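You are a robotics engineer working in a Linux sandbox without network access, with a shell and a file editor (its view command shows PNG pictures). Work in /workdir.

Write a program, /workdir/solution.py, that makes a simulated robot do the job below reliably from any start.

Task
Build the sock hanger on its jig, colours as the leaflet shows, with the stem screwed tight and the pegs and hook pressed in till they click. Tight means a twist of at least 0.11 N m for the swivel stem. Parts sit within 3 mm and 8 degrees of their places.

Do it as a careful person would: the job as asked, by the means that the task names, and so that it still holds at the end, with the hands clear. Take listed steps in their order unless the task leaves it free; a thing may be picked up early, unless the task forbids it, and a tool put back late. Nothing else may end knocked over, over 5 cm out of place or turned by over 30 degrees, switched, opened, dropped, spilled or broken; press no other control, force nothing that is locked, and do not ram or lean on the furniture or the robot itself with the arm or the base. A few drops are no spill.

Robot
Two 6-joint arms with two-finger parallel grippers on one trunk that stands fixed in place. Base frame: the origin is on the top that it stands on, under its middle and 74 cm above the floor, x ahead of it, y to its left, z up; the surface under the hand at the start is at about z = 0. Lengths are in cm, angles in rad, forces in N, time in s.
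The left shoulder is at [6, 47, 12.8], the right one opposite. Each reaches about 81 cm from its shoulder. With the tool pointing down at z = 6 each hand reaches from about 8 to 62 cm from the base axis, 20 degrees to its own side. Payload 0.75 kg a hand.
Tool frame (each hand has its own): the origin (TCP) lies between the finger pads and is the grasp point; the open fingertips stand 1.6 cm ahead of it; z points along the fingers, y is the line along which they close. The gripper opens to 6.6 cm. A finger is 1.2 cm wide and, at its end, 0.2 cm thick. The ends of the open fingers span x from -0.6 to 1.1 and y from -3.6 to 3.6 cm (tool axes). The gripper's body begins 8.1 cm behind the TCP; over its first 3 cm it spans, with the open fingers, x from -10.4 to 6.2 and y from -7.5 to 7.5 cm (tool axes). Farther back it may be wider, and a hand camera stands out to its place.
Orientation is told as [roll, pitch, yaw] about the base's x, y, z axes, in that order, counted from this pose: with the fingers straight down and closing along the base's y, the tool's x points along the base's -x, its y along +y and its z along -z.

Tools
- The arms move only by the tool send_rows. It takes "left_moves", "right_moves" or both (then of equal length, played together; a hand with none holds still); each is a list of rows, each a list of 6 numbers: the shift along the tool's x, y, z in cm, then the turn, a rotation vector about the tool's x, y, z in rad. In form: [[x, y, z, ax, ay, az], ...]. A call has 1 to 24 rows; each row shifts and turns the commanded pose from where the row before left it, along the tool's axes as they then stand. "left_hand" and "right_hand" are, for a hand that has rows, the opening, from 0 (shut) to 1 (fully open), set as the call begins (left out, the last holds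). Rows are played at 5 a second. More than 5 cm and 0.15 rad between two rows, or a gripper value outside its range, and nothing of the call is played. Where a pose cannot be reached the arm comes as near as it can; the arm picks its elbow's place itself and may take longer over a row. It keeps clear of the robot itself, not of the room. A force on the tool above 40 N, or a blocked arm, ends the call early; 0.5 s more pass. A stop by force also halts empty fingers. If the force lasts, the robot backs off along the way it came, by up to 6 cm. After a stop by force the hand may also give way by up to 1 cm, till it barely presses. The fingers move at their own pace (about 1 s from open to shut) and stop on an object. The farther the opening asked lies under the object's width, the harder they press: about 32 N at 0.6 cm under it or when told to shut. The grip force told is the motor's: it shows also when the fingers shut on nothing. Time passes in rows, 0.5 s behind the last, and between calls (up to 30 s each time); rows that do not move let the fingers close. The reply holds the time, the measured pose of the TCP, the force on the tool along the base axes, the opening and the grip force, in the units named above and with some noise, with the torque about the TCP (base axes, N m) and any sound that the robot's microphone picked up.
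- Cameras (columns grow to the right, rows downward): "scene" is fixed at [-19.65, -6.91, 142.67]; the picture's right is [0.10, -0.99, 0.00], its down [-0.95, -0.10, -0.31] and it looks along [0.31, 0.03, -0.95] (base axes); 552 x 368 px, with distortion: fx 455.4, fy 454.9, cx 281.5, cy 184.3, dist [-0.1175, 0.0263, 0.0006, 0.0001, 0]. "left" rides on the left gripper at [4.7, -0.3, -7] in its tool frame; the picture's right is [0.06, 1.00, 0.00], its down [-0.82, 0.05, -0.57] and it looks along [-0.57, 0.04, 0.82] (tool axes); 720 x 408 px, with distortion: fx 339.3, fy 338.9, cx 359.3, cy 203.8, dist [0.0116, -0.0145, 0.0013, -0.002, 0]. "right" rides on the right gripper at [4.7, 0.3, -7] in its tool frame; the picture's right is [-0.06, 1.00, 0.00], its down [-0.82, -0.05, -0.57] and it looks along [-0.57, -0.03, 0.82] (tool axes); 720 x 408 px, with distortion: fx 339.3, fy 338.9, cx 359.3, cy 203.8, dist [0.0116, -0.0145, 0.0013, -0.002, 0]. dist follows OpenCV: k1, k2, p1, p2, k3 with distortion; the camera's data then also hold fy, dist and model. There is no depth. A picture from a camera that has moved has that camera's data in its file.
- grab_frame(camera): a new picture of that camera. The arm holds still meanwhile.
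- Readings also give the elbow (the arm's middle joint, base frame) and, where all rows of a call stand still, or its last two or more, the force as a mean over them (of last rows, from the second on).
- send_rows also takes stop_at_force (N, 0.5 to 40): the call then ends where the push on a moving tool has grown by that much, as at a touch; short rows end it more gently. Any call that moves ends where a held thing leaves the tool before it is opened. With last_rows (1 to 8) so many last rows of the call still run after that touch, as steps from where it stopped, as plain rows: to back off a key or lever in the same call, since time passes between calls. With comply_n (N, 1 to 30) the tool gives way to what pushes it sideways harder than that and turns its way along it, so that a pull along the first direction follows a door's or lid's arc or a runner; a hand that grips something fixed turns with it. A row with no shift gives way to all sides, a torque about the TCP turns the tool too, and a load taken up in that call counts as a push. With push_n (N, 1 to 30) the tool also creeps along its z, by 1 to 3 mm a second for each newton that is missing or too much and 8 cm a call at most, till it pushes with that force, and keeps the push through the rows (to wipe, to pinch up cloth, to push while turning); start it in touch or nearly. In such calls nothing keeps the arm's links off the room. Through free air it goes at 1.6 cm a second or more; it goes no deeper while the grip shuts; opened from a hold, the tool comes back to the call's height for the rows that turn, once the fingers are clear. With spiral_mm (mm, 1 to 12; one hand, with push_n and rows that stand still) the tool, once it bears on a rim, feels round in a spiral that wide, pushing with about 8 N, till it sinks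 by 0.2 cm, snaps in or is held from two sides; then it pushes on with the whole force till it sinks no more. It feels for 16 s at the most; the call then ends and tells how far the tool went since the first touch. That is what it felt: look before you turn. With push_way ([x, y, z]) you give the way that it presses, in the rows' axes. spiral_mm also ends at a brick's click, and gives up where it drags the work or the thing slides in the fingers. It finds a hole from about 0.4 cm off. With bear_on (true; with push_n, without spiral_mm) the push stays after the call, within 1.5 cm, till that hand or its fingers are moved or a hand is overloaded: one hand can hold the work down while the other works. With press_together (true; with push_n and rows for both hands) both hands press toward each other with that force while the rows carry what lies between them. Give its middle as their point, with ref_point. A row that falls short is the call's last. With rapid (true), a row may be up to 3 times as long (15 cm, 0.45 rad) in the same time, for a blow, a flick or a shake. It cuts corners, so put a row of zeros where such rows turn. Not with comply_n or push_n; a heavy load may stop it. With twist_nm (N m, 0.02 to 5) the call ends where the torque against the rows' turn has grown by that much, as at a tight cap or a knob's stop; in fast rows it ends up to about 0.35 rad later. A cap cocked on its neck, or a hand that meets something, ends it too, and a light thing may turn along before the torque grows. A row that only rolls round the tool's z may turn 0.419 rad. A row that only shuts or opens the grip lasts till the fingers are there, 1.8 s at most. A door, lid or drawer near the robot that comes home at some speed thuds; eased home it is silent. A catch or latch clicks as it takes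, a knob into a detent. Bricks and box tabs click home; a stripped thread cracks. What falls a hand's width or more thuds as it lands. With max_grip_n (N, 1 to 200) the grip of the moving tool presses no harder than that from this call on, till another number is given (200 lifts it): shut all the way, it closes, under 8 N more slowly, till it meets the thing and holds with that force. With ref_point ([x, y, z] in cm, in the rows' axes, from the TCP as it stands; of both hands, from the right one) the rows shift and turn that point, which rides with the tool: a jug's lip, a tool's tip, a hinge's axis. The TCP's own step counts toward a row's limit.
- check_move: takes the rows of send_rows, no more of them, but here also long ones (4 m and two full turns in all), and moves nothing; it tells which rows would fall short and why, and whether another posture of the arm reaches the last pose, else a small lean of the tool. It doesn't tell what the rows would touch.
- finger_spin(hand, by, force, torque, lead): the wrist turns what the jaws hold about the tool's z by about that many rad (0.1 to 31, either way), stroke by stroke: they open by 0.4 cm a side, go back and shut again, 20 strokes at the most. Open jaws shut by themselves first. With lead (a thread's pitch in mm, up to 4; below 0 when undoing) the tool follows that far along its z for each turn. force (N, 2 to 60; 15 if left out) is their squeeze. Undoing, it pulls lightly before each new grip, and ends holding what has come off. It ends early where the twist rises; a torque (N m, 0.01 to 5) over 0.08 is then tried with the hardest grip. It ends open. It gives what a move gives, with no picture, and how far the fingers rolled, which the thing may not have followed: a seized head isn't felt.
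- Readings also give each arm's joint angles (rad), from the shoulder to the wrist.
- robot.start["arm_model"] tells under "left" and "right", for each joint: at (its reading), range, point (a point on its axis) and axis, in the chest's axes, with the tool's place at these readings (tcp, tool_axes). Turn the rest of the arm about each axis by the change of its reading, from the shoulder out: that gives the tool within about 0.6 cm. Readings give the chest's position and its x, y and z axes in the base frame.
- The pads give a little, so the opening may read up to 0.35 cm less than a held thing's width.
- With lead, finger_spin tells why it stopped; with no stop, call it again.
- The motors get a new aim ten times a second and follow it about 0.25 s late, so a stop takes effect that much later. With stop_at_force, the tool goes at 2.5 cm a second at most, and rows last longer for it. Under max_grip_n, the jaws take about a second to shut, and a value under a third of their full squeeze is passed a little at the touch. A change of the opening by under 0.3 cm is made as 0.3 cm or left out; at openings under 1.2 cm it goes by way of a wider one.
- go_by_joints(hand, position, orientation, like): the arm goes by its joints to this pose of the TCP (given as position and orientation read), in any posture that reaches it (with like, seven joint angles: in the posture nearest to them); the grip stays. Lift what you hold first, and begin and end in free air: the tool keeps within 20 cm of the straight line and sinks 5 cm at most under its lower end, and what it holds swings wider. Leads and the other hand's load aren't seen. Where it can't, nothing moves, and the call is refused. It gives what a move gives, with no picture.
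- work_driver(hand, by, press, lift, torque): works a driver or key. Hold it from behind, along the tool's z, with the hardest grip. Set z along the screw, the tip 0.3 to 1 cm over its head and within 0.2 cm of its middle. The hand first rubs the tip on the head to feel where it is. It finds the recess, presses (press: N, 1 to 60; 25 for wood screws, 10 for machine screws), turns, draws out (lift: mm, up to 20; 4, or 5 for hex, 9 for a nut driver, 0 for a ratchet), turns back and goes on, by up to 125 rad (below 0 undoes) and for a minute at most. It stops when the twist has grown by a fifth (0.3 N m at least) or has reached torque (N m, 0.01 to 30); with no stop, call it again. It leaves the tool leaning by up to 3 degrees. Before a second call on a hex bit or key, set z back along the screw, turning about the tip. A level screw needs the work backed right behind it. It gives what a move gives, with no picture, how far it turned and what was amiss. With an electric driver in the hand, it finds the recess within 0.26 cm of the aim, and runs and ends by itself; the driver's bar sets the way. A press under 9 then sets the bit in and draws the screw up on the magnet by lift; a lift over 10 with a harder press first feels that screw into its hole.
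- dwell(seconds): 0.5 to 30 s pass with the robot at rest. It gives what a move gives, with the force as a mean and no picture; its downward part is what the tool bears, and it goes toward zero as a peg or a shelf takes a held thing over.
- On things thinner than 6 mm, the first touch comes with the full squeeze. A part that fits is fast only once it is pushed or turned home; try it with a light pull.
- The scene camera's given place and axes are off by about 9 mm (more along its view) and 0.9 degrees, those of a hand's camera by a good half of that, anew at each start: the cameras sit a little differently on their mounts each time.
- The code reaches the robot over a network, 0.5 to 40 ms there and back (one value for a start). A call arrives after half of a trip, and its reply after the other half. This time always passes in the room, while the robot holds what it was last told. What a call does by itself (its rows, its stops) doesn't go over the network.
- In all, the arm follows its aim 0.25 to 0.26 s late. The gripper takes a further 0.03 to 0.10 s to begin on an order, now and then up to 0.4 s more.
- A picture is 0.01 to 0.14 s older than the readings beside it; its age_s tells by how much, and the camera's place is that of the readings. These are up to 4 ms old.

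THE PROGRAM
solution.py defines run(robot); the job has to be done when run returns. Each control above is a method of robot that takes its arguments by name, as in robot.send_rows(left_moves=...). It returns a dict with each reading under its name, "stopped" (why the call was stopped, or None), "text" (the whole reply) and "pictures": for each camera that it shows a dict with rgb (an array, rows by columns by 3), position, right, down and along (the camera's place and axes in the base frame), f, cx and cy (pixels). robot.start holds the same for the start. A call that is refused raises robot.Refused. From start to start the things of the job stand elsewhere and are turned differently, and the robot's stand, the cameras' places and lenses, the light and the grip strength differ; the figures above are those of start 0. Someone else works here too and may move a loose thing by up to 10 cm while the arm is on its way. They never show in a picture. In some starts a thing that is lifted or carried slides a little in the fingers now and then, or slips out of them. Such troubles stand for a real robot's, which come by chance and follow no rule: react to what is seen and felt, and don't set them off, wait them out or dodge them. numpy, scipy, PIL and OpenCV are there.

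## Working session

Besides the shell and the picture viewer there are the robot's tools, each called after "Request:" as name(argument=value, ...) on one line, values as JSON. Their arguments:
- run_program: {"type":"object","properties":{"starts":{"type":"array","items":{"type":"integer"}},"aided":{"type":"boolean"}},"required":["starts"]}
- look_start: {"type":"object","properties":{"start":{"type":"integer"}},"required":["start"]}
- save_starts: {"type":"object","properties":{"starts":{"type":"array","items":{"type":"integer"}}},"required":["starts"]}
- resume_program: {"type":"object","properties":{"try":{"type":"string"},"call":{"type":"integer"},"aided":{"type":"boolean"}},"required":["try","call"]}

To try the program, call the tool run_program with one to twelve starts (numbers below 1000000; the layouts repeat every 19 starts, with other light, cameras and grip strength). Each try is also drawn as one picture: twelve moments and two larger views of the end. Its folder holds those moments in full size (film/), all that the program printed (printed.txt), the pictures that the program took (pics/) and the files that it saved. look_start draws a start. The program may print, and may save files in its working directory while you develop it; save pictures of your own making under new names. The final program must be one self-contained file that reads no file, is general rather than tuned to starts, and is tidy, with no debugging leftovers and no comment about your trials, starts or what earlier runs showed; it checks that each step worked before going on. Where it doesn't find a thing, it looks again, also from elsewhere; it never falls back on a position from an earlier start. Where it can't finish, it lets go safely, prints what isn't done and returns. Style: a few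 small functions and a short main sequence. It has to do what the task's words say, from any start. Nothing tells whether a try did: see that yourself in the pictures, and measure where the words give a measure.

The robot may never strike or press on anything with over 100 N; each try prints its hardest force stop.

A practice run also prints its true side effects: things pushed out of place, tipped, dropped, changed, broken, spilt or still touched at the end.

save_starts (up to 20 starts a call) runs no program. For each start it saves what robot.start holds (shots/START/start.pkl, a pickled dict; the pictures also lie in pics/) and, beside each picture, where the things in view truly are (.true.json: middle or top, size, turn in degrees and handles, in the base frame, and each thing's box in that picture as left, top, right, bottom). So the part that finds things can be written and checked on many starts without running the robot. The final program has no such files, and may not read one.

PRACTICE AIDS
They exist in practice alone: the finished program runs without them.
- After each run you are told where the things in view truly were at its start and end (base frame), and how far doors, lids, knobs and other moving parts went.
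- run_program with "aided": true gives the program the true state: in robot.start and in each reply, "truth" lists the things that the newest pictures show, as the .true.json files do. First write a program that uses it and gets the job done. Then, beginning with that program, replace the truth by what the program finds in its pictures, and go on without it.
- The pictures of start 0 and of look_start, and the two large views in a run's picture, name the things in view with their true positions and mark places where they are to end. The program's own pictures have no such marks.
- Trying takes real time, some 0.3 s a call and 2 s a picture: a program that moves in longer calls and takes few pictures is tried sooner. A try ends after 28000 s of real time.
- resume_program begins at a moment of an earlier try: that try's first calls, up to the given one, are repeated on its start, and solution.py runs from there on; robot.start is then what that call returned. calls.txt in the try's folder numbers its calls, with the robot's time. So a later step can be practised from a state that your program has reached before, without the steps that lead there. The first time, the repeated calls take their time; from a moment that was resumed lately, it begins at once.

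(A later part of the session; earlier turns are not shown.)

```bash
cd /workdir; ls; wc -l src/*.py dev/*.py; cat dev/build.sh
```

```text
__pycache__
dev
pics
runs
shots
solution.py
src
start0
tmp
   316 src/a_base.py
   208 src/b_vision.py
   122 src/c_things.py
   173 src/d_bench.py
   195 src/e_handling.py
   210 src/f_job.py
     2 dev/cal0.py
    26 dev/calib0.py
    89 dev/core.py
    16 dev/e10.py
    22 dev/e2.py
    22 dev/e3.py
    37 dev/e4.py
    28 dev/e5.py
    14 dev/e6.py
    23 dev/e7.py
    15 dev/e8.py
    16 dev/e9.py
    35 dev/errfit.py
    15 dev/hist.py
    16 dev/j1.py
    70 dev/kin.py
    40 dev/lib.py
     8 dev/pics.py
   101 dev/s1.py
    19 dev/sheet.py
    84 dev/shim.py
     9 dev/t_a.py
     4 dev/t_b.py
     9 dev/t_col.py
    19 dev/t_find.py
    13 dev/t_fing.py
    38 dev/t_grasp.py
    27 dev/t_ins.py
    19 dev/t_j.py
    19 dev/t_leaf.py
    10 dev/t_plan.py
    19 dev/t_plan2.py
    15 dev/t_ring.py
     8 dev/t_sheet.py
    16 dev/t_side.py
    15 dev/t_st.py
    18 dev/t_tmp.py
    11 dev/t_zoom.py
    79 dev/vis0.py
  2270 total
#!/bin/sh
# dev build: sh dev/build.sh [extra files]; final build: sh dev/build.sh final
cd /workdir
if [ "$1" = final ]; then cat src/[a-y]_*.py > solution.py; else cat src/[a-y]_*.py dev/shim.py "$@" > solution.py; fi
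python -m py_compile solution.py && wc -l solution.py
```

```bash
cd /workdir; cat src/a_base.py
```

```text
"""Builds the sock hanger on its jig: twelve pegs as the leaflet shows, then the stem, then the hook.

Lengths are in cm and angles in rad. A pose is a 4 x 4 matrix; most helpers also take stacks of poses.
"""
from collections import namedtuple
from functools import cached_property
from itertools import product

import cv2
import numpy as np
from numpy.linalg import inv, norm
from scipy.optimize import least_squares
from scipy.spatial.transform import Rotation


class Trouble(Exception):
    """A step did not go as planned."""


# ---------------------------------------------------------------- poses and solids

X, Y, Z = range(3)
UP = np.array([0.0, 0.0, 1.0])
Solid = namedtuple("Solid", "pose half radius pad")  # a box, widened by a radius round its z axis


def unit(v):
    return v / norm(v, axis=-1, keepdims=True)


def shift(*xyz):
    offset = np.stack(np.broadcast_arrays(*xyz), -1) if len(xyz) == 3 else np.asarray(xyz[0])
    pose = np.tile(np.eye(4), offset.shape[:-1] + (1, 1))
    pose[..., :3, 3] = offset
    return pose


def turn(axis, angle):
    pose = np.tile(np.eye(4), np.shape(angle) + (1, 1))
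    i, j = (axis + 1) % 3, (axis + 2) % 3
    pose[..., i, i] = pose[..., j, j] = np.cos(angle)
    pose[..., j, i], pose[..., i, j] = np.sin(angle), -np.sin(angle)
    return pose


def from_row(row):
    """The pose for a shift followed by a rotation vector."""
    pose = shift(row[..., :3])
    pose[..., :3, :3] = Rotation.from_rotvec(row[..., 3:]).as_matrix()
    return pose


def to_row(pose):
    return np.concatenate([at(pose), Rotation.from_matrix(pose[..., :3, :3]).as_rotvec()], -1)


def at(pose):
    return pose[..., :3, 3]


def carry(pose, points):
    return points @ pose[..., :3, :3].swapaxes(-1, -2) + pose[..., None, :3, 3]


def grid(*axes):
    """All combinations of the given values, one array for each axis."""
    return np.array(list(product(*axes)), float).T


def gaps(points, solid):
    """How far each point lies outside a solid's padding."""
    beyond = np.abs(carry(inv(solid.pose), points)) - solid.half
    out = np.maximum(beyond, 0)
    side = np.hypot(out[:, 0], out[:, 1]) + np.minimum(beyond[:, :2].max(1), 0) - solid.radius
    inside = np.minimum(np.maximum(side, beyond[:, 2]), 0)
    return np.hypot(np.maximum(side, 0), out[:, 2]) + inside - solid.pad


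def clearance(balls, solids, most=3.0):
    """The least gap to any solid, for each set of balls (rows of x, y, z, radius)."""
    flat = balls.reshape(-1, 4)
    gap = np.full(len(flat), most)
    for solid in solids:
        reach = np.abs(solid.pose[:3, :3]) @ np.add(solid.half, [solid.radius, solid.radius, 0])
        reach, middle = reach + solid.pad + most, at(solid.pose)
        near = np.flatnonzero(flat[:, Z] - flat[:, 3] < middle[Z] + reach[Z])
        for axis in (Y, X):
            near = near[np.abs(flat[near, axis] - middle[axis]) - flat[near, 3] < reach[axis]]
        gap[near] = np.minimum(gap[near], gaps(flat[near, :3], solid) - flat[near, 3])
    return gap.reshape(balls.shape[:-1]).min(-1)


def skin(sections, step, radius):
    """Balls over the surface of a block given by its cross-sections (z, x0, x1, y0, y1)."""
    def spaced(a, b):
        return np.linspace(a, b, int(np.max(np.abs(np.subtract(b, a))) / step) + 2)
    levels = np.vstack([spaced(a, b)[:-1] for a, b in zip(sections, sections[1:])] + [sections[-1]])
    return np.array([(x, y, z, radius) for z, x0, x1, y0, y1 in levels
                     for x in spaced(x0, x1) for y in spaced(y0, y1)
                     if x in (x0, x1) or y in (y0, y1) or z == levels[0][0]])


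def carry_balls(pose, balls):
    points = carry(pose, balls[:, :3])
    return np.concatenate([points, np.broadcast_to(balls[:, 3:], points.shape[:-1] + (1,))], -1)


# ---------------------------------------------------------------- the arms

OPEN = 6.6
TIP = 1.6  # the fingertips' place along the tool's z
FINGER = skin([(TIP, -.42, .82, 0, .2), (-3.8, -2.1, 2.9, 0, 2.2), (-5, -1.8, 2.6, 0, 2.4),
               (-7.5, -1.5, 2.3, 0, 2.4)], 1.2, 0.02)
FINGER_CORNERS = np.vstack([grid((-.45, .85), (0, .25), [TIP]).T, grid((-1.8, 2.2), (0, 2.2), (-3.8, -7)).T])
PALM = np.vstack([skin([(-7.5, -1.3, 2.3, -7.5, 7.5), (-9.8, -1.3, 2.3, -7.5, 7.5)], 1.9, 0.2),
                  skin([(-7.2, 2.3, 6.3, -1.1, 1.1), (-9.6, 2.3, 6.3, -1.1, 1.1)], 1.4, 0.1),
                  skin([(-9.7, -10.2, 2, -3.3, 3.3), (-13.7, -11.6, 2, -3.3, 3.3)], 2.3, 0.5),
                  [(0, 0, z, 3.6) for z in (-15, -18, -21)]])
FOREARM = np.array([(x, 0, 0, 3.8) for x in range(0, 30, 3)], float)
LOWEST = np.array([-2.9, -1.7, 0.45, -2.95, -1.7, -2.97])
HIGHEST = np.array([2.9, 1.15, 2.95, 2.95, 2.12, 2.97])
FRICTION_LAG = np.array([3.5, 6, 6, 3, 3, 4]) * 1e-3  # how far a moving joint trails its aim
GIVE = np.array([3, 3, 5, 12, 15, 30]) * 1e-5  # rad for each N cm on a joint
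TRANSIT_ROOM = 2.0


def hand(width):
    finger = FINGER + [0, width / 2, 0, 0]
    return np.vstack([finger, finger * [1, -1, 1, 1], PALM])


class Arm:
    """One arm: its kinematics, corrected by calibration, and its moves."""

    def __init__(self, robot, side):
        self.robot, self.side = robot, side
        self.sign = 1 if side == "left" else -1
        self.shoulder = np.add(robot.start["arm_model"][side]["point"][1], [0, 0, 12.8])
        self.errors = np.zeros(18)  # of the joints' zeros, the shoulder's pose and the camera's pose
        self.load = self.hold = None  # the part in the fingers, and its pose in the tool's frame
        self.read(robot.start)
        self.aim, self.way = self.q, np.zeros(6)

    def links(self, q):
        """Poses of the upper arm, the forearm and the tool for joint angles free of error."""
        q = np.moveaxis(q, -1, 0)
        upper = shift(self.shoulder) @ turn(Z, -self.sign * q[0]) @ turn(Y, q[1])
        fore = upper @ shift(6, 0, 30) @ turn(Y, q[2] - np.pi / 2)
        wrist = turn(X, -self.sign * q[3]) @ turn(Y, q[4]) @ turn(X, -self.sign * q[5])
        return upper, fore, fore @ shift(30, 0, 0) @ wrist @ shift(20, 0, 0) @ turn(Y, np.pi / 2)

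    def footing(self):
        return shift(self.shoulder) @ from_row(self.errors[6:12]) @ shift(-self.shoulder)

    def tool(self, q=None):
        """Where the tool truly is at these readings of the joints."""
        return self.footing() @ self.links((self.q if q is None else q) + self.errors[:6])[2]

    def joints(self, pose, bend):
        """Readings that put the tool at a pose, the wrist bent down (1) or up (-1); NaN if out of reach."""
        pose = inv(self.footing()) @ pose
        x, y, z = np.moveaxis(at(pose) - 20 * pose[..., :3, Z] - self.shoulder, -1, 0)
        out, upper, kink = np.hypot(x, y), np.hypot(6, 30), np.arctan2(6, 30)
        span = np.hypot(out, z)
        with np.errstate(invalid="ignore"):
            lift = np.pi / 2 - np.arctan2(z, out) - np.arccos((span ** 2 + 36) / (2 * upper * span)) - kink
            elbow = np.pi - np.arccos((1836 - span ** 2) / (60 * upper)) + kink
        swing = np.arctan2(y, x)
        w = turn(Y, np.pi / 2 - lift - elbow) @ turn(Z, -swing) @ pose @ turn(Y, -np.pi / 2)
        q = np.stack([-self.sign * swing, lift, elbow,
                      -self.sign * np.arctan2(bend * w[..., 1, 0], -bend * w[..., 2, 0]),
                      bend * np.arccos(np.clip(w[..., 0, 0], -1, 1)),
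                      -self.sign * np.arctan2(bend * w[..., 0, 1], bend * w[..., 0, 2])], -1)
        q = q - self.errors[:6]
        return np.where(((q > LOWEST) & (q < HIGHEST)).all(-1, keepdims=True), q, np.nan)

    def jacobian(self, q):
        poses = self.links(q + np.vstack([np.zeros(6), 1e-5 * np.eye(6)]))[2]
        return to_row(inv(poses[0]) @ poses[1:]).T / 1e-5

    def balls(self, q, width, loaded=True):
        """The forearm, the hand and what it holds, as balls."""
        _, fore, tool = (self.footing() @ link for link in self.links(q + self.errors[:6]))
        balls = hand(width)
        if self.load and loaded:
            balls = np.vstack([balls, carry_balls(self.hold, self.load.kind.balls)])
        return np.concatenate([carry_balls(tool, balls), carry_balls(fore, FOREARM)], -2)

    def fingers(self):
        """The corners of each finger."""
        return [carry(self.tool(), (FINGER_CORNERS + [0, self.width / 2, 0]) * [1, side, 1]) for side in (1, -1)]

    def solids(self, q=None):
        """The arm as an obstacle for the other one."""
        upper, fore, tool = self.links((self.q if q is None else q) + self.errors[:6])
        return [Solid(upper @ shift(3, 0, 15), (6, 4, 19), 0, 3),
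                Solid(fore @ shift(15, 0, 0), (18, 4, 4), 0, 3),
                Solid(tool @ shift(.4, 0, -3), (3, 4.5, 4.6), 0, 2),
                Solid(tool @ shift(2.5, 0, -8.6), (3.8, 7.5, 1.3), 0, 2.5),
                Solid(tool @ shift(-4, 0, -12), (7.5, 3.3, 2.3), 0, 2.5),
                Solid(tool @ shift(0, 0, -18), (0, 0, 5), 3.6, 2.5),
                *([Solid(tool @ self.hold, (0, 0, 7.5), 2.5, 1)] if self.load else [])]

    def read(self, reply):
        """Takes in a reply; the joints' coarse readings are sharpened by that of the tool's pose."""
        self.reply, self.width = reply, reply[self.side + "_width"]
        roll, pitch, yaw = reply[self.side + "_orientation"]
        told = shift(reply[self.side + "_position"]) @ turn(Z, yaw) @ turn(Y, pitch) @ turn(X, roll)
        q = np.delete(reply[self.side + "_joint angles"], 2)
        weights = np.array([.1, .1, .1, 1, 1, 1])
        slope = weights[:, None] * self.jacobian(q)
        miss = weights * to_row(inv(self.links(q)[2]) @ told @ turn(Y, np.pi))
        self.q = q + np.linalg.solve(slope.T @ slope + np.eye(6), slope.T @ miss)

    def play(self, aims, width=None, **options):
        """Sends the motors through a list of aims. Returns whether a click was heard."""
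        poses = self.links(np.vstack([self.aim, aims]))[2]
        rows = np.round(to_row(inv(poses[:-1]) @ poses[1:]), 7).tolist()
        if width is not None:
            options[self.side + "_hand"] = min(width / OPEN, 1.0)
        self.clicked = False
        for first in range(0, len(rows), 24):
            self.read(self.robot.send_rows(**{self.side + "_moves": rows[first:first + 24]}, **options))
            self.clicked |= any(word in str(self.reply.get("heard")) for word in ("snap", "click"))
            if self.reply["stopped"]:
                self.aim, self.way = self.q, np.zeros(6)
                raise Trouble(self.reply["stopped"])
        self.aim = aims[-1]
        return self.clicked

    def spaced(self, corners, fine=1):
        """Joint angles through the corners, near enough to each other to be played as rows."""
        path = []
        for a, b in zip(corners, corners[1:]):
            poses = self.links(np.linspace(a, b, 9))[2]
            steps = to_row(inv(poses[:-1]) @ poses[1:])
            count = 8 * max(norm(steps[:, :3], axis=1).max() / 4, norm(steps[:, 3:], axis=1).max() / .12)
            path.extend(np.linspace(a, b, int(max(count, np.abs(b - a).max() / .15) * fine) + 2)[1:])

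    def follow(self, path, **options):
        """Moves the joints along a path, aiming ahead of each by as much as it trails."""
        lag = np.clip(self.aim - self.q - FRICTION_LAG * self.way, -.08, .08)
        aims = []
        for before, q in zip([self.q, *path], path):
            self.way = np.clip(self.way + (q - before) / .002, -1, 1)
            aims.append(q + lag + FRICTION_LAG * self.way)
        return self.play(self.spaced([self.aim, *aims, aims[-1]]), **options)

    def line(self, goal, step):
        """Joint angles along the straight line from the tool's pose to another."""
        start = self.tool()
        move = to_row(inv(start) @ goal)
        count = int(max(norm(move[:3]) / step, norm(move[3:]) / .08)) + 1
        poses = start @ from_row(np.linspace(0, 1, count + 1)[1:, None] * move)
        path = self.joints(poses, np.sign(self.q[4] + self.errors[4]))
        if not (np.abs(np.diff([self.q, *path], axis=0)) < .7).all():
            raise Trouble("the arm cannot follow the line")
        return path

    def slide(self, goal, step=1.5, **options):
        return self.follow(self.line(goal, step), **options)

    def trace(self, poses, within=.15):
        """Goes gently through the poses, correcting the tool's place at each."""
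        for pose in poses:
            for _ in range(5):
                miss = norm(at(self.tool()) - at(pose))
                if miss < within:
                    break
                self.slide(pose, np.clip(miss / 3, .15, .6), stop_at_force=22)
                if norm(at(self.tool()) - at(pose)) > max(.9, miss / 3):
                    raise Trouble("something is in the way of the %s hand" % self.side)

    def press(self, goal):
        """Pushes straight down to the goal, then ever harder. Returns whether it clicked, and how far short it was."""
        lag = self.aim - self.q
        path = self.line(goal, .3)
        give = GIVE * (-UP @ goal[:3, :3] @ self.jacobian(path[-1])[:3])
        clicked = self.play(path + lag + np.linspace(1, 8, len(path))[:, None] * give)
        for force in range(12, 41, 4):
            last, clicked = clicked, self.play([path[-1] + lag + force * give] * 2) or clicked
            if last or self.reply[self.side + "_wrist_force"][Z] > 33:
                break
        short = (self.tool() - goal)[Z, 3]
        self.play([self.q + lag] * 2)
        return clicked, short

    def grip(self, width, **options):
        self.play([self.aim] * 2, width, **options)

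    def route(self, goal, solids, width):
        """Corners of a free path to the goal: straight if it can be, else by ever wider detours."""
        chance = np.random.default_rng(0)
        ends = clearance(self.balls(np.array([self.q, goal]), width), solids)
        for attempt in range(400):
            size = min(0.15 + attempt / 60, 1.5)
            detour = chance.normal([0, -.18, -.3, 0, 0, 0], [.25, .2, .25, .3, .4, .5], (2, 6)) * size
            along = np.sort(chance.uniform(-.5, 1.5, (2, 1)), 0).clip(0, 1)
            vias = (self.q + along * (goal - self.q) + detour).clip(LOWEST, HIGHEST)
            corners = [self.q, *vias[:(attempt > 0) + (attempt > 10)], goal]
            path = self.spaced(corners, fine=2)
            gone = np.cumsum(norm(np.diff([self.q, *path], axis=0), axis=1)) * 4
            need = np.minimum(np.minimum(ends[0] + gone, ends[1] + gone[-1] - gone) - .3, TRANSIT_ROOM)
            if all((clearance(self.balls(path[k::3], width), solids) >= need[k::3]).all()
                   for k in range(min(3, len(path)))):
                return corners
        raise Trouble("no free way for the %s arm" % self.side)

    def travel(self, goal, solids, width=None):
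        for _ in range(3):
            corners = self.route(goal, solids, max(self.width, width or 0))
            self.follow(self.spaced(corners), width=width)
            if np.abs(self.q - goal).max() < 0.3:
                return
        raise Trouble("the %s arm did not arrive" % self.side)
```

```bash
cd /workdir; cat src/b_vision.py src/c_things.py
```

```text
# ---------------------------------------------------------------- pictures

def ramp(value, low, high):
    return np.clip((value - low) / (high - low), 0, 1)


def hull(pixels):
    return pixels[cv2.convexHull(pixels.astype(np.float32), returnPoints=False)[:, 0]]


COLOURS = {  # ramps on a pixel's tones, counted from those of the table; the lowest of them counts
    "blue": lambda r, b, light: [ramp(1.6 * b - r, .2, .8)],
    "red": lambda r, b, light: [ramp(r + .8 * b, .4, .8), ramp(light, -2.6, -2.2)],
    "yellow": lambda r, b, light: [ramp(-b, .12, .42), ramp(-b - r, -.14, .06)],
    "white": lambda r, b, light: [ramp(r + b + .15 * light, .14, .34), ramp(r + b, .1, .2), ramp(b - .5 * r, -.2, -.1),
                                  ramp(r - .5 * b, -.15, -.03), ramp(light, -.8, -.4)],
    "wood": lambda r, b, light: [ramp(r - .6 * b, .06, .2), ramp(r + b, -.35, -.15), ramp(r + b, .75, .55)],
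    "black": lambda r, b, light: [ramp(light, .1, -.7), ramp(r, .03, .11), ramp(r, .8, .6)],
}


class View:
    """A picture freed of distortion, with its camera's pose and maps of the colours in it."""

    def __init__(self, picture, arm):
        self.focal = np.array([picture["f"], picture.get("fy", picture["f"])])
        self.middle = np.array([picture["cx"], picture["cy"]])
        self.size = picture["rgb"].shape[1::-1]
        lens = np.vstack([np.c_[np.diag(self.focal), self.middle], UP])
        bend = np.array(picture.get("dist", [0.0] * 5))
        maps = cv2.initUndistortRectifyMap(lens, bend, None, lens, self.size, cv2.CV_32FC1)
        self.rgb = cv2.remap(picture["rgb"], *maps, cv2.INTER_LINEAR, borderMode=cv2.BORDER_REPLICATE)
        told = shift(picture["position"])
        told[:3, :3] = Rotation.from_matrix(np.c_[picture["right"], picture["down"], picture["along"]]).as_matrix()
        self.arm, self.q, self.mount = arm, arm.q, inv(arm.links(arm.q)[2]) @ told
        self.fingers, self.maps = arm.fingers(), {}
        self.place()
        self.uncover()

    def uncover(self):
        """Takes the whole picture into account again, but for its rim and the hand's own fingers."""
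        self.clear = np.pad(np.ones(np.subtract(self.size[::-1], 6), np.uint8), 3)
        for points in self.fingers:
            self.hide(points)

    def place(self):
        self.pose = self.arm.tool(self.q) @ self.mount @ from_row(self.arm.errors[12:])

    def project(self, points, camera=None):
        local = carry(inv(self.pose if camera is None else camera), points)
        return local[..., :2] / np.maximum(local[..., 2:], 0.5) * self.focal + self.middle

    def onto(self, pixels, height, camera=None):
        """Where the pixels' rays meet a level plane."""
        camera = self.pose if camera is None else camera
        rays = np.c_[(pixels - self.middle) / self.focal, np.ones(len(pixels))] @ camera[:3, :3].T
        return at(camera) + rays * (height - camera[Z, 3]) / np.minimum(rays[:, 2:], -1e-3)

    def hide(self, points):
        """Leaves the part of the picture that a convex thing covers out of account."""
        corners = hull(self.project(points)).astype(np.int32)
        cv2.fillConvexPoly(self.clear, corners, 0)
        cv2.polylines(self.clear, [corners], True, 0, 5)

    def tones(self):
        """Logarithms of red over green, blue over green, and green."""
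        red, green, blue = cv2.split(np.log(cv2.GaussianBlur(self.rgb + np.float32(4), (0, 0), .7)))
        return red - green, blue - green, green

    def table_tone(self):
        """The commonest of the greenish tones in the picture."""
        tones, tone = np.dstack(self.tones())[::6, ::6].reshape(-1, 3), np.array([-.2, -.13, 0])
        for _ in range(4):
            tone = np.median(tones[np.argsort(norm((tones - tone)[:, :2], axis=1))[:len(tones) // 5]], 0)
        return tone

    def colour(self, name, blur=0):
        """How surely each pixel has that colour, from 0 to 255."""
        if name not in self.maps:
            tones = [tone - np.float32(table) for tone, table in zip(self.tones(), self.arm.table_tone)]
            self.maps[name] = (255 * np.min(COLOURS[name](*tones), 0)).astype(np.uint8)
        return cv2.GaussianBlur(self.maps[name], (0, 0), blur) if blur else self.maps[name]

    def index(self, points):
        """Where the points show in the flattened picture; those beyond it fall on its rim."""
        lens = np.vstack([np.c_[np.diag(self.focal), self.middle + .5], UP]) @ inv(self.pose)[:3]
        column, row, depth = (lens[:, :3] @ points.reshape(-1, 3).T + lens[:, 3:]).astype(np.float32)
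        column, row = ((along / np.maximum(depth, 1e-3)).clip(0, size - 1).astype(np.int32)
                       for along, size in zip((column, row), self.size))
        return (row * self.size[0] + column).reshape(points.shape[:-1])


def evidence(views, colour, points, blur=0):
    """How much each point has the colour, from 0 to 1, in the views that see it; and whether any does."""
    total, seen = np.zeros((2,) + points.shape[:-1], np.uint16)
    for view in views:
        index = view.index(points)
        total += np.take(view.colour(colour, blur) * view.clear, index)
        seen += np.take(view.clear, index)
    return total / np.maximum(seen, 1) / 255, seen > 0


def fit(views, colour, outline, spread, blurs):
    """Finds the numbers, each near zero, with which a shape covers just what has its colour.

    outline(view, numbers, pixels) tells how far the pixels lie outside the shape, in pixels.
    """
    steps, chance = np.zeros(len(spread) + 1), np.random.default_rng(0)

    def outside(view, steps, pixels):  # the last number widens the shape, as colours bleed
        return outline(view, steps[:-1] * spread, pixels) - .2 * steps[-1]
    for blur in blurs:
        samples = []
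        for view in views:
            pixels = band(view, lambda pixels: outside(view, steps, pixels), 2 * blur + 1)
            pixels = chance.permutation(pixels)[:int(6000 / blur)]
            samples.append((view, pixels, view.colour(colour, blur / 2)[pixels[:, 1], pixels[:, 0]] / 255))

        def misfit(trial):
            return np.concatenate([.5 - .5 * np.tanh(outside(view, trial, pixels) / blur) - shade
                                   for view, pixels, shade in samples] + [trial])
        steps = least_squares(misfit, steps, max_nfev=6, ftol=1e-3, xtol=1e-3, loss="soft_l1", f_scale=.3).x
    return steps[:-1] * spread


def band(view, outside, width):
    """The pixels in clear view that lie within some width of an outline."""
    coarse = np.mgrid[3:view.size[0] - 3:7, 3:view.size[1] - 3:7].reshape(2, -1).T
    coarse = coarse[np.abs(outside(coarse)) < width + 5]
    pixels = (coarse[:, None] + np.mgrid[-3:4, -3:4].reshape(2, -1).T).reshape(-1, 2)
    return pixels[(np.abs(outside(pixels)) < width) & (view.clear[pixels[:, 1], pixels[:, 0]] > 0)]


# ---------------------------------------------------------------- the ring, and calibration on it

RING_BOTTOM, RING_TOP = 7.6, 8.35
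EYES = np.array([(radius * np.cos(k * np.pi / 4), radius * np.sin(k * np.pi / 4), RING_TOP)
                 for radius, first in ((6, 1), (11.5, 0), (11.5, 1)) for k in range(first, 8, 2)])
ERROR_SPREAD = np.repeat([.05, .05, .3, .005, .6, .01], 3)


def ring_outside(x, y):
    """How far points lie outside the ring, seen from above."""
    x, y = np.maximum(np.abs(x), np.abs(y)), np.minimum(np.abs(x), np.abs(y))
    out = np.hypot(x, y)
    eye = np.min([np.hypot(x - a, y - b) for a, b, _ in EYES[::4]], 0)
    parts = [np.abs(out - 11.5) - .37, np.abs(out - 6) - .335, np.maximum(y - .445, out - 11.5),
             eye - 1.4, out - 1.8]
    return np.maximum(np.min(parts, 0), .975 - eye)


def ring_match(view, poses, blur):
    """How well the ring, at each of some poses, matches the blue in a view."""
    points = np.random.default_rng(0).uniform([-14, -14, 8], [14, 14, 8], (500, 3))
    pattern = ramp(ring_outside(points[:, X], points[:, Y]), .6, -.2)
    blue = evidence([view], "blue", carry(poses, points), blur)[0]
    blue, pattern = blue - blue.mean(1, keepdims=True), pattern - pattern.mean()
    return blue @ pattern / (norm(blue, axis=1) + 1) / norm(pattern)


def find_ring(view, around, reach, yaws):
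    """The ring's pose as a view shows it, or None."""
    x, y = grid(*[np.arange(-reach, reach, .6)] * 2)
    blur = .35 * view.focal[0] / norm(at(view.pose) - at(around))
    places = around @ shift(x, y, 0)
    places = places[np.argsort(-evidence([view], "blue", at(places) + 8 * UP, 2 * blur)[0])[:150]]
    poses = np.concatenate([places @ turn(Z, yaw) @ shift(0, 0, z) for yaw in yaws for z in (-1, 0, 1)])
    match = ring_match(view, poses, blur)
    return poses[match.argmax()] if match.max() > .3 else None


def camera_by_ring(view, ring, blurs=(7, 4, 2.5, 1.3, 1.3)):
    """The camera's pose in the ring's frame, found from a near guess at the ring's pose; or None."""
    camera = inv(ring) @ view.pose
    pivot = shift(0, 0, norm(at(camera) - 8 * UP))

    def outline(view, row, pixels):
        trial = camera @ pivot @ from_row(row) @ inv(pivot)
        low, high = view.onto(pixels, RING_BOTTOM, trial), view.onto(pixels, RING_TOP, trial)
        points = np.array([low, (low + high) / 2, high])
        return ring_outside(points[..., X], points[..., Y]).min(0) * view.focal[0] / norm(low - at(trial), axis=1)
    row = fit([view], "blue", outline, np.array([2, 2, 2, .1, .1, .1]), blurs)
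    camera = camera @ pivot @ from_row(row) @ inv(pivot)
    return camera if ring_match(view, (view.pose @ inv(camera))[None], 2)[0] > .5 else None


def solve_errors(arms, ring, sightings):
    """Sets the arms' errors so that their cameras' poses agree with those that the ring showed.

    Returns the ring's pose and how badly each sighting fits.
    """
    ahead, scales = shift(0, 0, 25), np.array([.03, .03, .05, .004, .004, .002])

    def ring_at(steps):
        return ring @ shift(3 * steps[-3], 3 * steps[-2], 0) @ turn(Z, .1 * steps[-1])

    def misfit(steps):
        for arm, errors in zip(arms, steps[:-3].reshape(2, -1)):
            arm.errors = errors * ERROR_SPREAD
        for view, _ in sightings:
            view.place()
        misses = [inv(ring_at(steps) @ camera @ ahead) @ view.pose @ ahead for view, camera in sightings]
        return np.r_[(to_row(np.array(misses)) / scales).ravel(), steps]
    steps = np.r_[np.concatenate([arm.errors / ERROR_SPREAD for arm in arms]), 0, 0, 0]
    steps = least_squares(misfit, steps, loss="soft_l1", f_scale=3, max_nfev=12, ftol=1e-4).x
    return ring_at(steps), norm(misfit(steps)[:-len(steps)].reshape(-1, 6), axis=1)


# ---------------------------------------------------------------- the things, and how they are found

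class Kind:
    """The shape of a thing, made of convex pieces, and the ways in which it may stand or lie."""

    def __init__(self, name, rests, rods=(), boxes=(), inside=None, outside=()):
        self.name, self.rests, self.solids, self.pieces, balls = name, rests, list(boxes), [], []
        for solid in boxes:
            self.pieces.append(carry(solid.pose, grid(*[(-half, half) for half in solid.half]).T))
        for a, b in np.array(rods, float):
            length, around = norm(b[:3] - a[:3]), np.arange(16) * np.pi / 8
            pose = shift((a + b)[:3] / 2) @ turn(Y, np.arctan2(b[X] - a[X], b[Z] - a[Z]))
            self.solids.append(Solid(pose, (0, 0, length / 2), (a[3] + b[3]) / 2, 0))
            self.pieces.append(carry(pose, np.array([(r * np.cos(t), r * np.sin(t), z) for t in around
                                                     for z, r in ((-length / 2, a[3]), (length / 2, b[3]))])))
            balls.extend(np.linspace(a, b, int(length) + 3)[1:-1])
        self.balls = np.array(balls)
        self.inside = self.balls[:, :3] if inside is None else np.array(inside, float)
        self.outside = np.array(outside, float).reshape(-1, 3)

    def outline(self, view, pose, pixels):
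        """How far the pixels lie outside the thing's picture."""
        distances = []
        for piece in self.pieces:
            corners = hull(view.project(carry(pose, piece)))
            normals = unit(np.roll(corners, -1, 0) - corners)[:, ::-1] * [1, -1]
            distances.append((pixels @ normals.T - (corners * normals).sum(1)).max(1))
        return np.min(distances, 0)


def drum(z0, r0, z1, r1):
    return (0, 0, z0, r0), (0, 0, z1, r1)


def box(x, y, z, *half):
    return Solid(shift(x, y, z), half, 0, 0)


STAND_TOP = 7.4
ARC = [(2.1 * np.cos(t), 0, 5.3 + 2.1 * np.sin(t), .42) for t in np.linspace(-np.pi / 2, 3.5, 10)]
PEG = Kind("peg", [shift(0, 0, 1.25) @ turn(Y, -1.44)],
           rods=[drum(-.7, 1.2, .7, 1.2), drum(-1.7, .85, 0, .87), drum(-6.9, .4, -1, .65)],
           inside=[(0, y, z) for y in (-.8, 0, .8) for z in (-.35, .35)] + [(0, 0, -z) for z in np.arange(1.3, 6.7, .7)],
           outside=[(0, y * side, z) for side in (1, -1) for y, z in
                    ((.6, 1.6), (1.9, 0), (1.3, -2.8), (1.2, -4), (1.1, -5.2), (1.1, -6.3), (.3, -7.7))])
STEM = Kind("stem", [shift(0, 0, 3.7), shift(0, 0, STAND_TOP + 3.7), shift(0, 0, 1.3) @ turn(Y, np.pi / 2)],
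            rods=[drum(-3.7, 1.3, 1.3, 1.3), drum(0, .38, 2.5, .38)],
            inside=grid((-.7, .7), (-.7, .7), (-3, -1, 1)).T, outside=grid((-2.5, 2.5), (-2.5, 2.5), (-1, 1)).T)
HOOK = Kind("hook", [shift(0, 0, 1.5), shift(0, 0, STAND_TOP + 1.5), shift(0, 0, 1.1) @ turn(X, 1.66)],
            rods=[drum(-1.5, 1.1, .85, 1.1), drum(0, .45, 3.4, .42), *zip(ARC, ARC[1:])])
STAND = Kind("stand", [shift(0, 0, STAND_TOP)], boxes=[box(0, 0, -3.7, 11, 5.8, 3.7)],
             inside=grid((-10, -7, -2.7, 2.7, 7, 10), (-4.8, 0, 4.8), [0]).T,
             outside=np.vstack([grid((-9, -3, 3, 9), (-7.3, 7.3), [0]).T, grid((-12.5, 12.5), (-4, 0, 4), [0]).T]))
STAND.solids = [box(0, 0, -.7, 11, 5.8, .7), box(0, 0, -7.2, 11, 5.8, .2),  # its long sides are open
                box(10.3, 0, -3.7, .7, 5.8, 3.7), box(-10.3, 0, -3.7, .7, 5.8, 3.7)]
LEAFLET = Kind("leaflet", [turn(Y, np.pi / 6) @ shift(0, 0, 13)],
               boxes=[box(.1, 0, 2.5, .1, 21, 15),
                      Solid(shift(0, 0, -13) @ turn(Y, -np.pi / 6) @ shift(10, 0, .1), (9.6, 21, .1), 0, 0)],
               inside=np.vstack([grid([0], (-19.5, -11, -1, 9, 19.5), (-11, -2.5, 2.5, 10.5)).T]),
               outside=np.vstack([grid([-.5], (-18, -9, 0, 9, 18), [-14]).T, grid([0], (-23, 23), (-11, -7, -3)).T]))
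JIG = Kind("jig", [], rods=[drum(0, 13, 1.2, 13), drum(0, 12.05, RING_TOP, 12.05), drum(RING_TOP, .9, 10.2, .9),
                            *[((x, y, RING_BOTTOM, 1.4), (x, y, z, 1.4)) for x, y, z in EYES[4:]]])
FOOT = Kind("foot", [], rods=[drum(0, 11, 2.5, 11), drum(0, 7, 17, 7)])
MAST = Kind("mast", [], rods=[drum(0, 6, 8, 6), ((0, 0, 0, 3.5), (-3, 0, 20, 3.5))])
FLAT = (.5, .5, 0, 0, 0, .2)  # how freely a thing shifts and turns in a fit


class Thing:
    def __init__(self, kind, colour, pose):
        self.kind, self.colour, self.pose = kind, colour, pose

    def __str__(self):
        return "%s %s" % (self.colour, self.kind.name)

    def solids(self, pad=0):
        return [solid._replace(pose=self.pose @ solid.pose, pad=pad) for solid in self.kind.solids]

    def hide_in(self, views):
        for view, piece in product(views, self.kind.pieces):
            view.hide(carry(self.pose, piece))

    def match(self, views, poses=None):
        """How much more the thing's colour shows inside it than around it, and how much of it is in view."""
        poses = self.pose if poses is None else poses
        inside, seen = evidence(views, self.colour, carry(poses, self.kind.inside))
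        outside = evidence(views, self.colour, carry(poses, self.kind.outside))[0]
        return inside.mean(-1) - outside.sum(-1) / max(len(self.kind.outside), 1), seen.mean(-1)

    def refine(self, views, spread, frame=np.eye(4), blurs=(5, 2.5, 1.3)):
        """Fits the pose to the views; the spread tells how freely it may shift and turn along a frame's axes."""
        free, pivot = np.flatnonzero(spread), shift(at(self.pose) - at(frame)) @ frame

        def moved(numbers):
            return pivot @ from_row(np.bincount(free, numbers, 6)) @ inv(pivot) @ self.pose
        self.pose = moved(fit(views, self.colour, lambda view, numbers, pixels: self.kind.outline(view, moved(numbers), pixels),
                              np.array(spread)[free], blurs))


def find(views, kind, colour, count):
    """Up to so many things of a kind and colour, the clearest first. They are then hidden in the views."""
    step = .5 if len(kind.balls) else 1.5
    x, y = grid(np.arange(3, 75, step), np.arange(-56, 56, step))
    rests = np.repeat([shift(0, 0, rest[Z, 3]) @ shift(-at(rest)) @ rest for rest in kind.rests], len(x), 0)
    places = np.tile(shift(x, y, 0), (len(kind.rests), 1, 1))
    likely = evidence(views, colour, at(places) + at(rests))[0] > .45
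    poses = (places[likely] @ turn(Z, np.arange(0, 6.2, np.pi / 18))[:, None] @ rests[likely]).reshape(-1, 4, 4)
    found = []
    for _ in range(count + 3):
        match = Thing(kind, colour, None).match(views, poses)[0]
        poses = poses[np.argsort(-match)[:min(np.sum(match > .3), 3000)]]
        if len(found) == count or not len(poses):
            break
        thing = Thing(kind, colour, poses[0])
        near = sorted(views, key=lambda view: norm(at(view.pose) - at(poses[0])) / (thing.match([view])[1] + .01))
        thing.refine(near[:4], FLAT)
        if thing.match(views)[0] > .45:
            found.append(thing)
            thing.hide_in(views)
        poses = poses[norm(at(poses) - at(poses[0]), axis=1) > 1]
    return found
```

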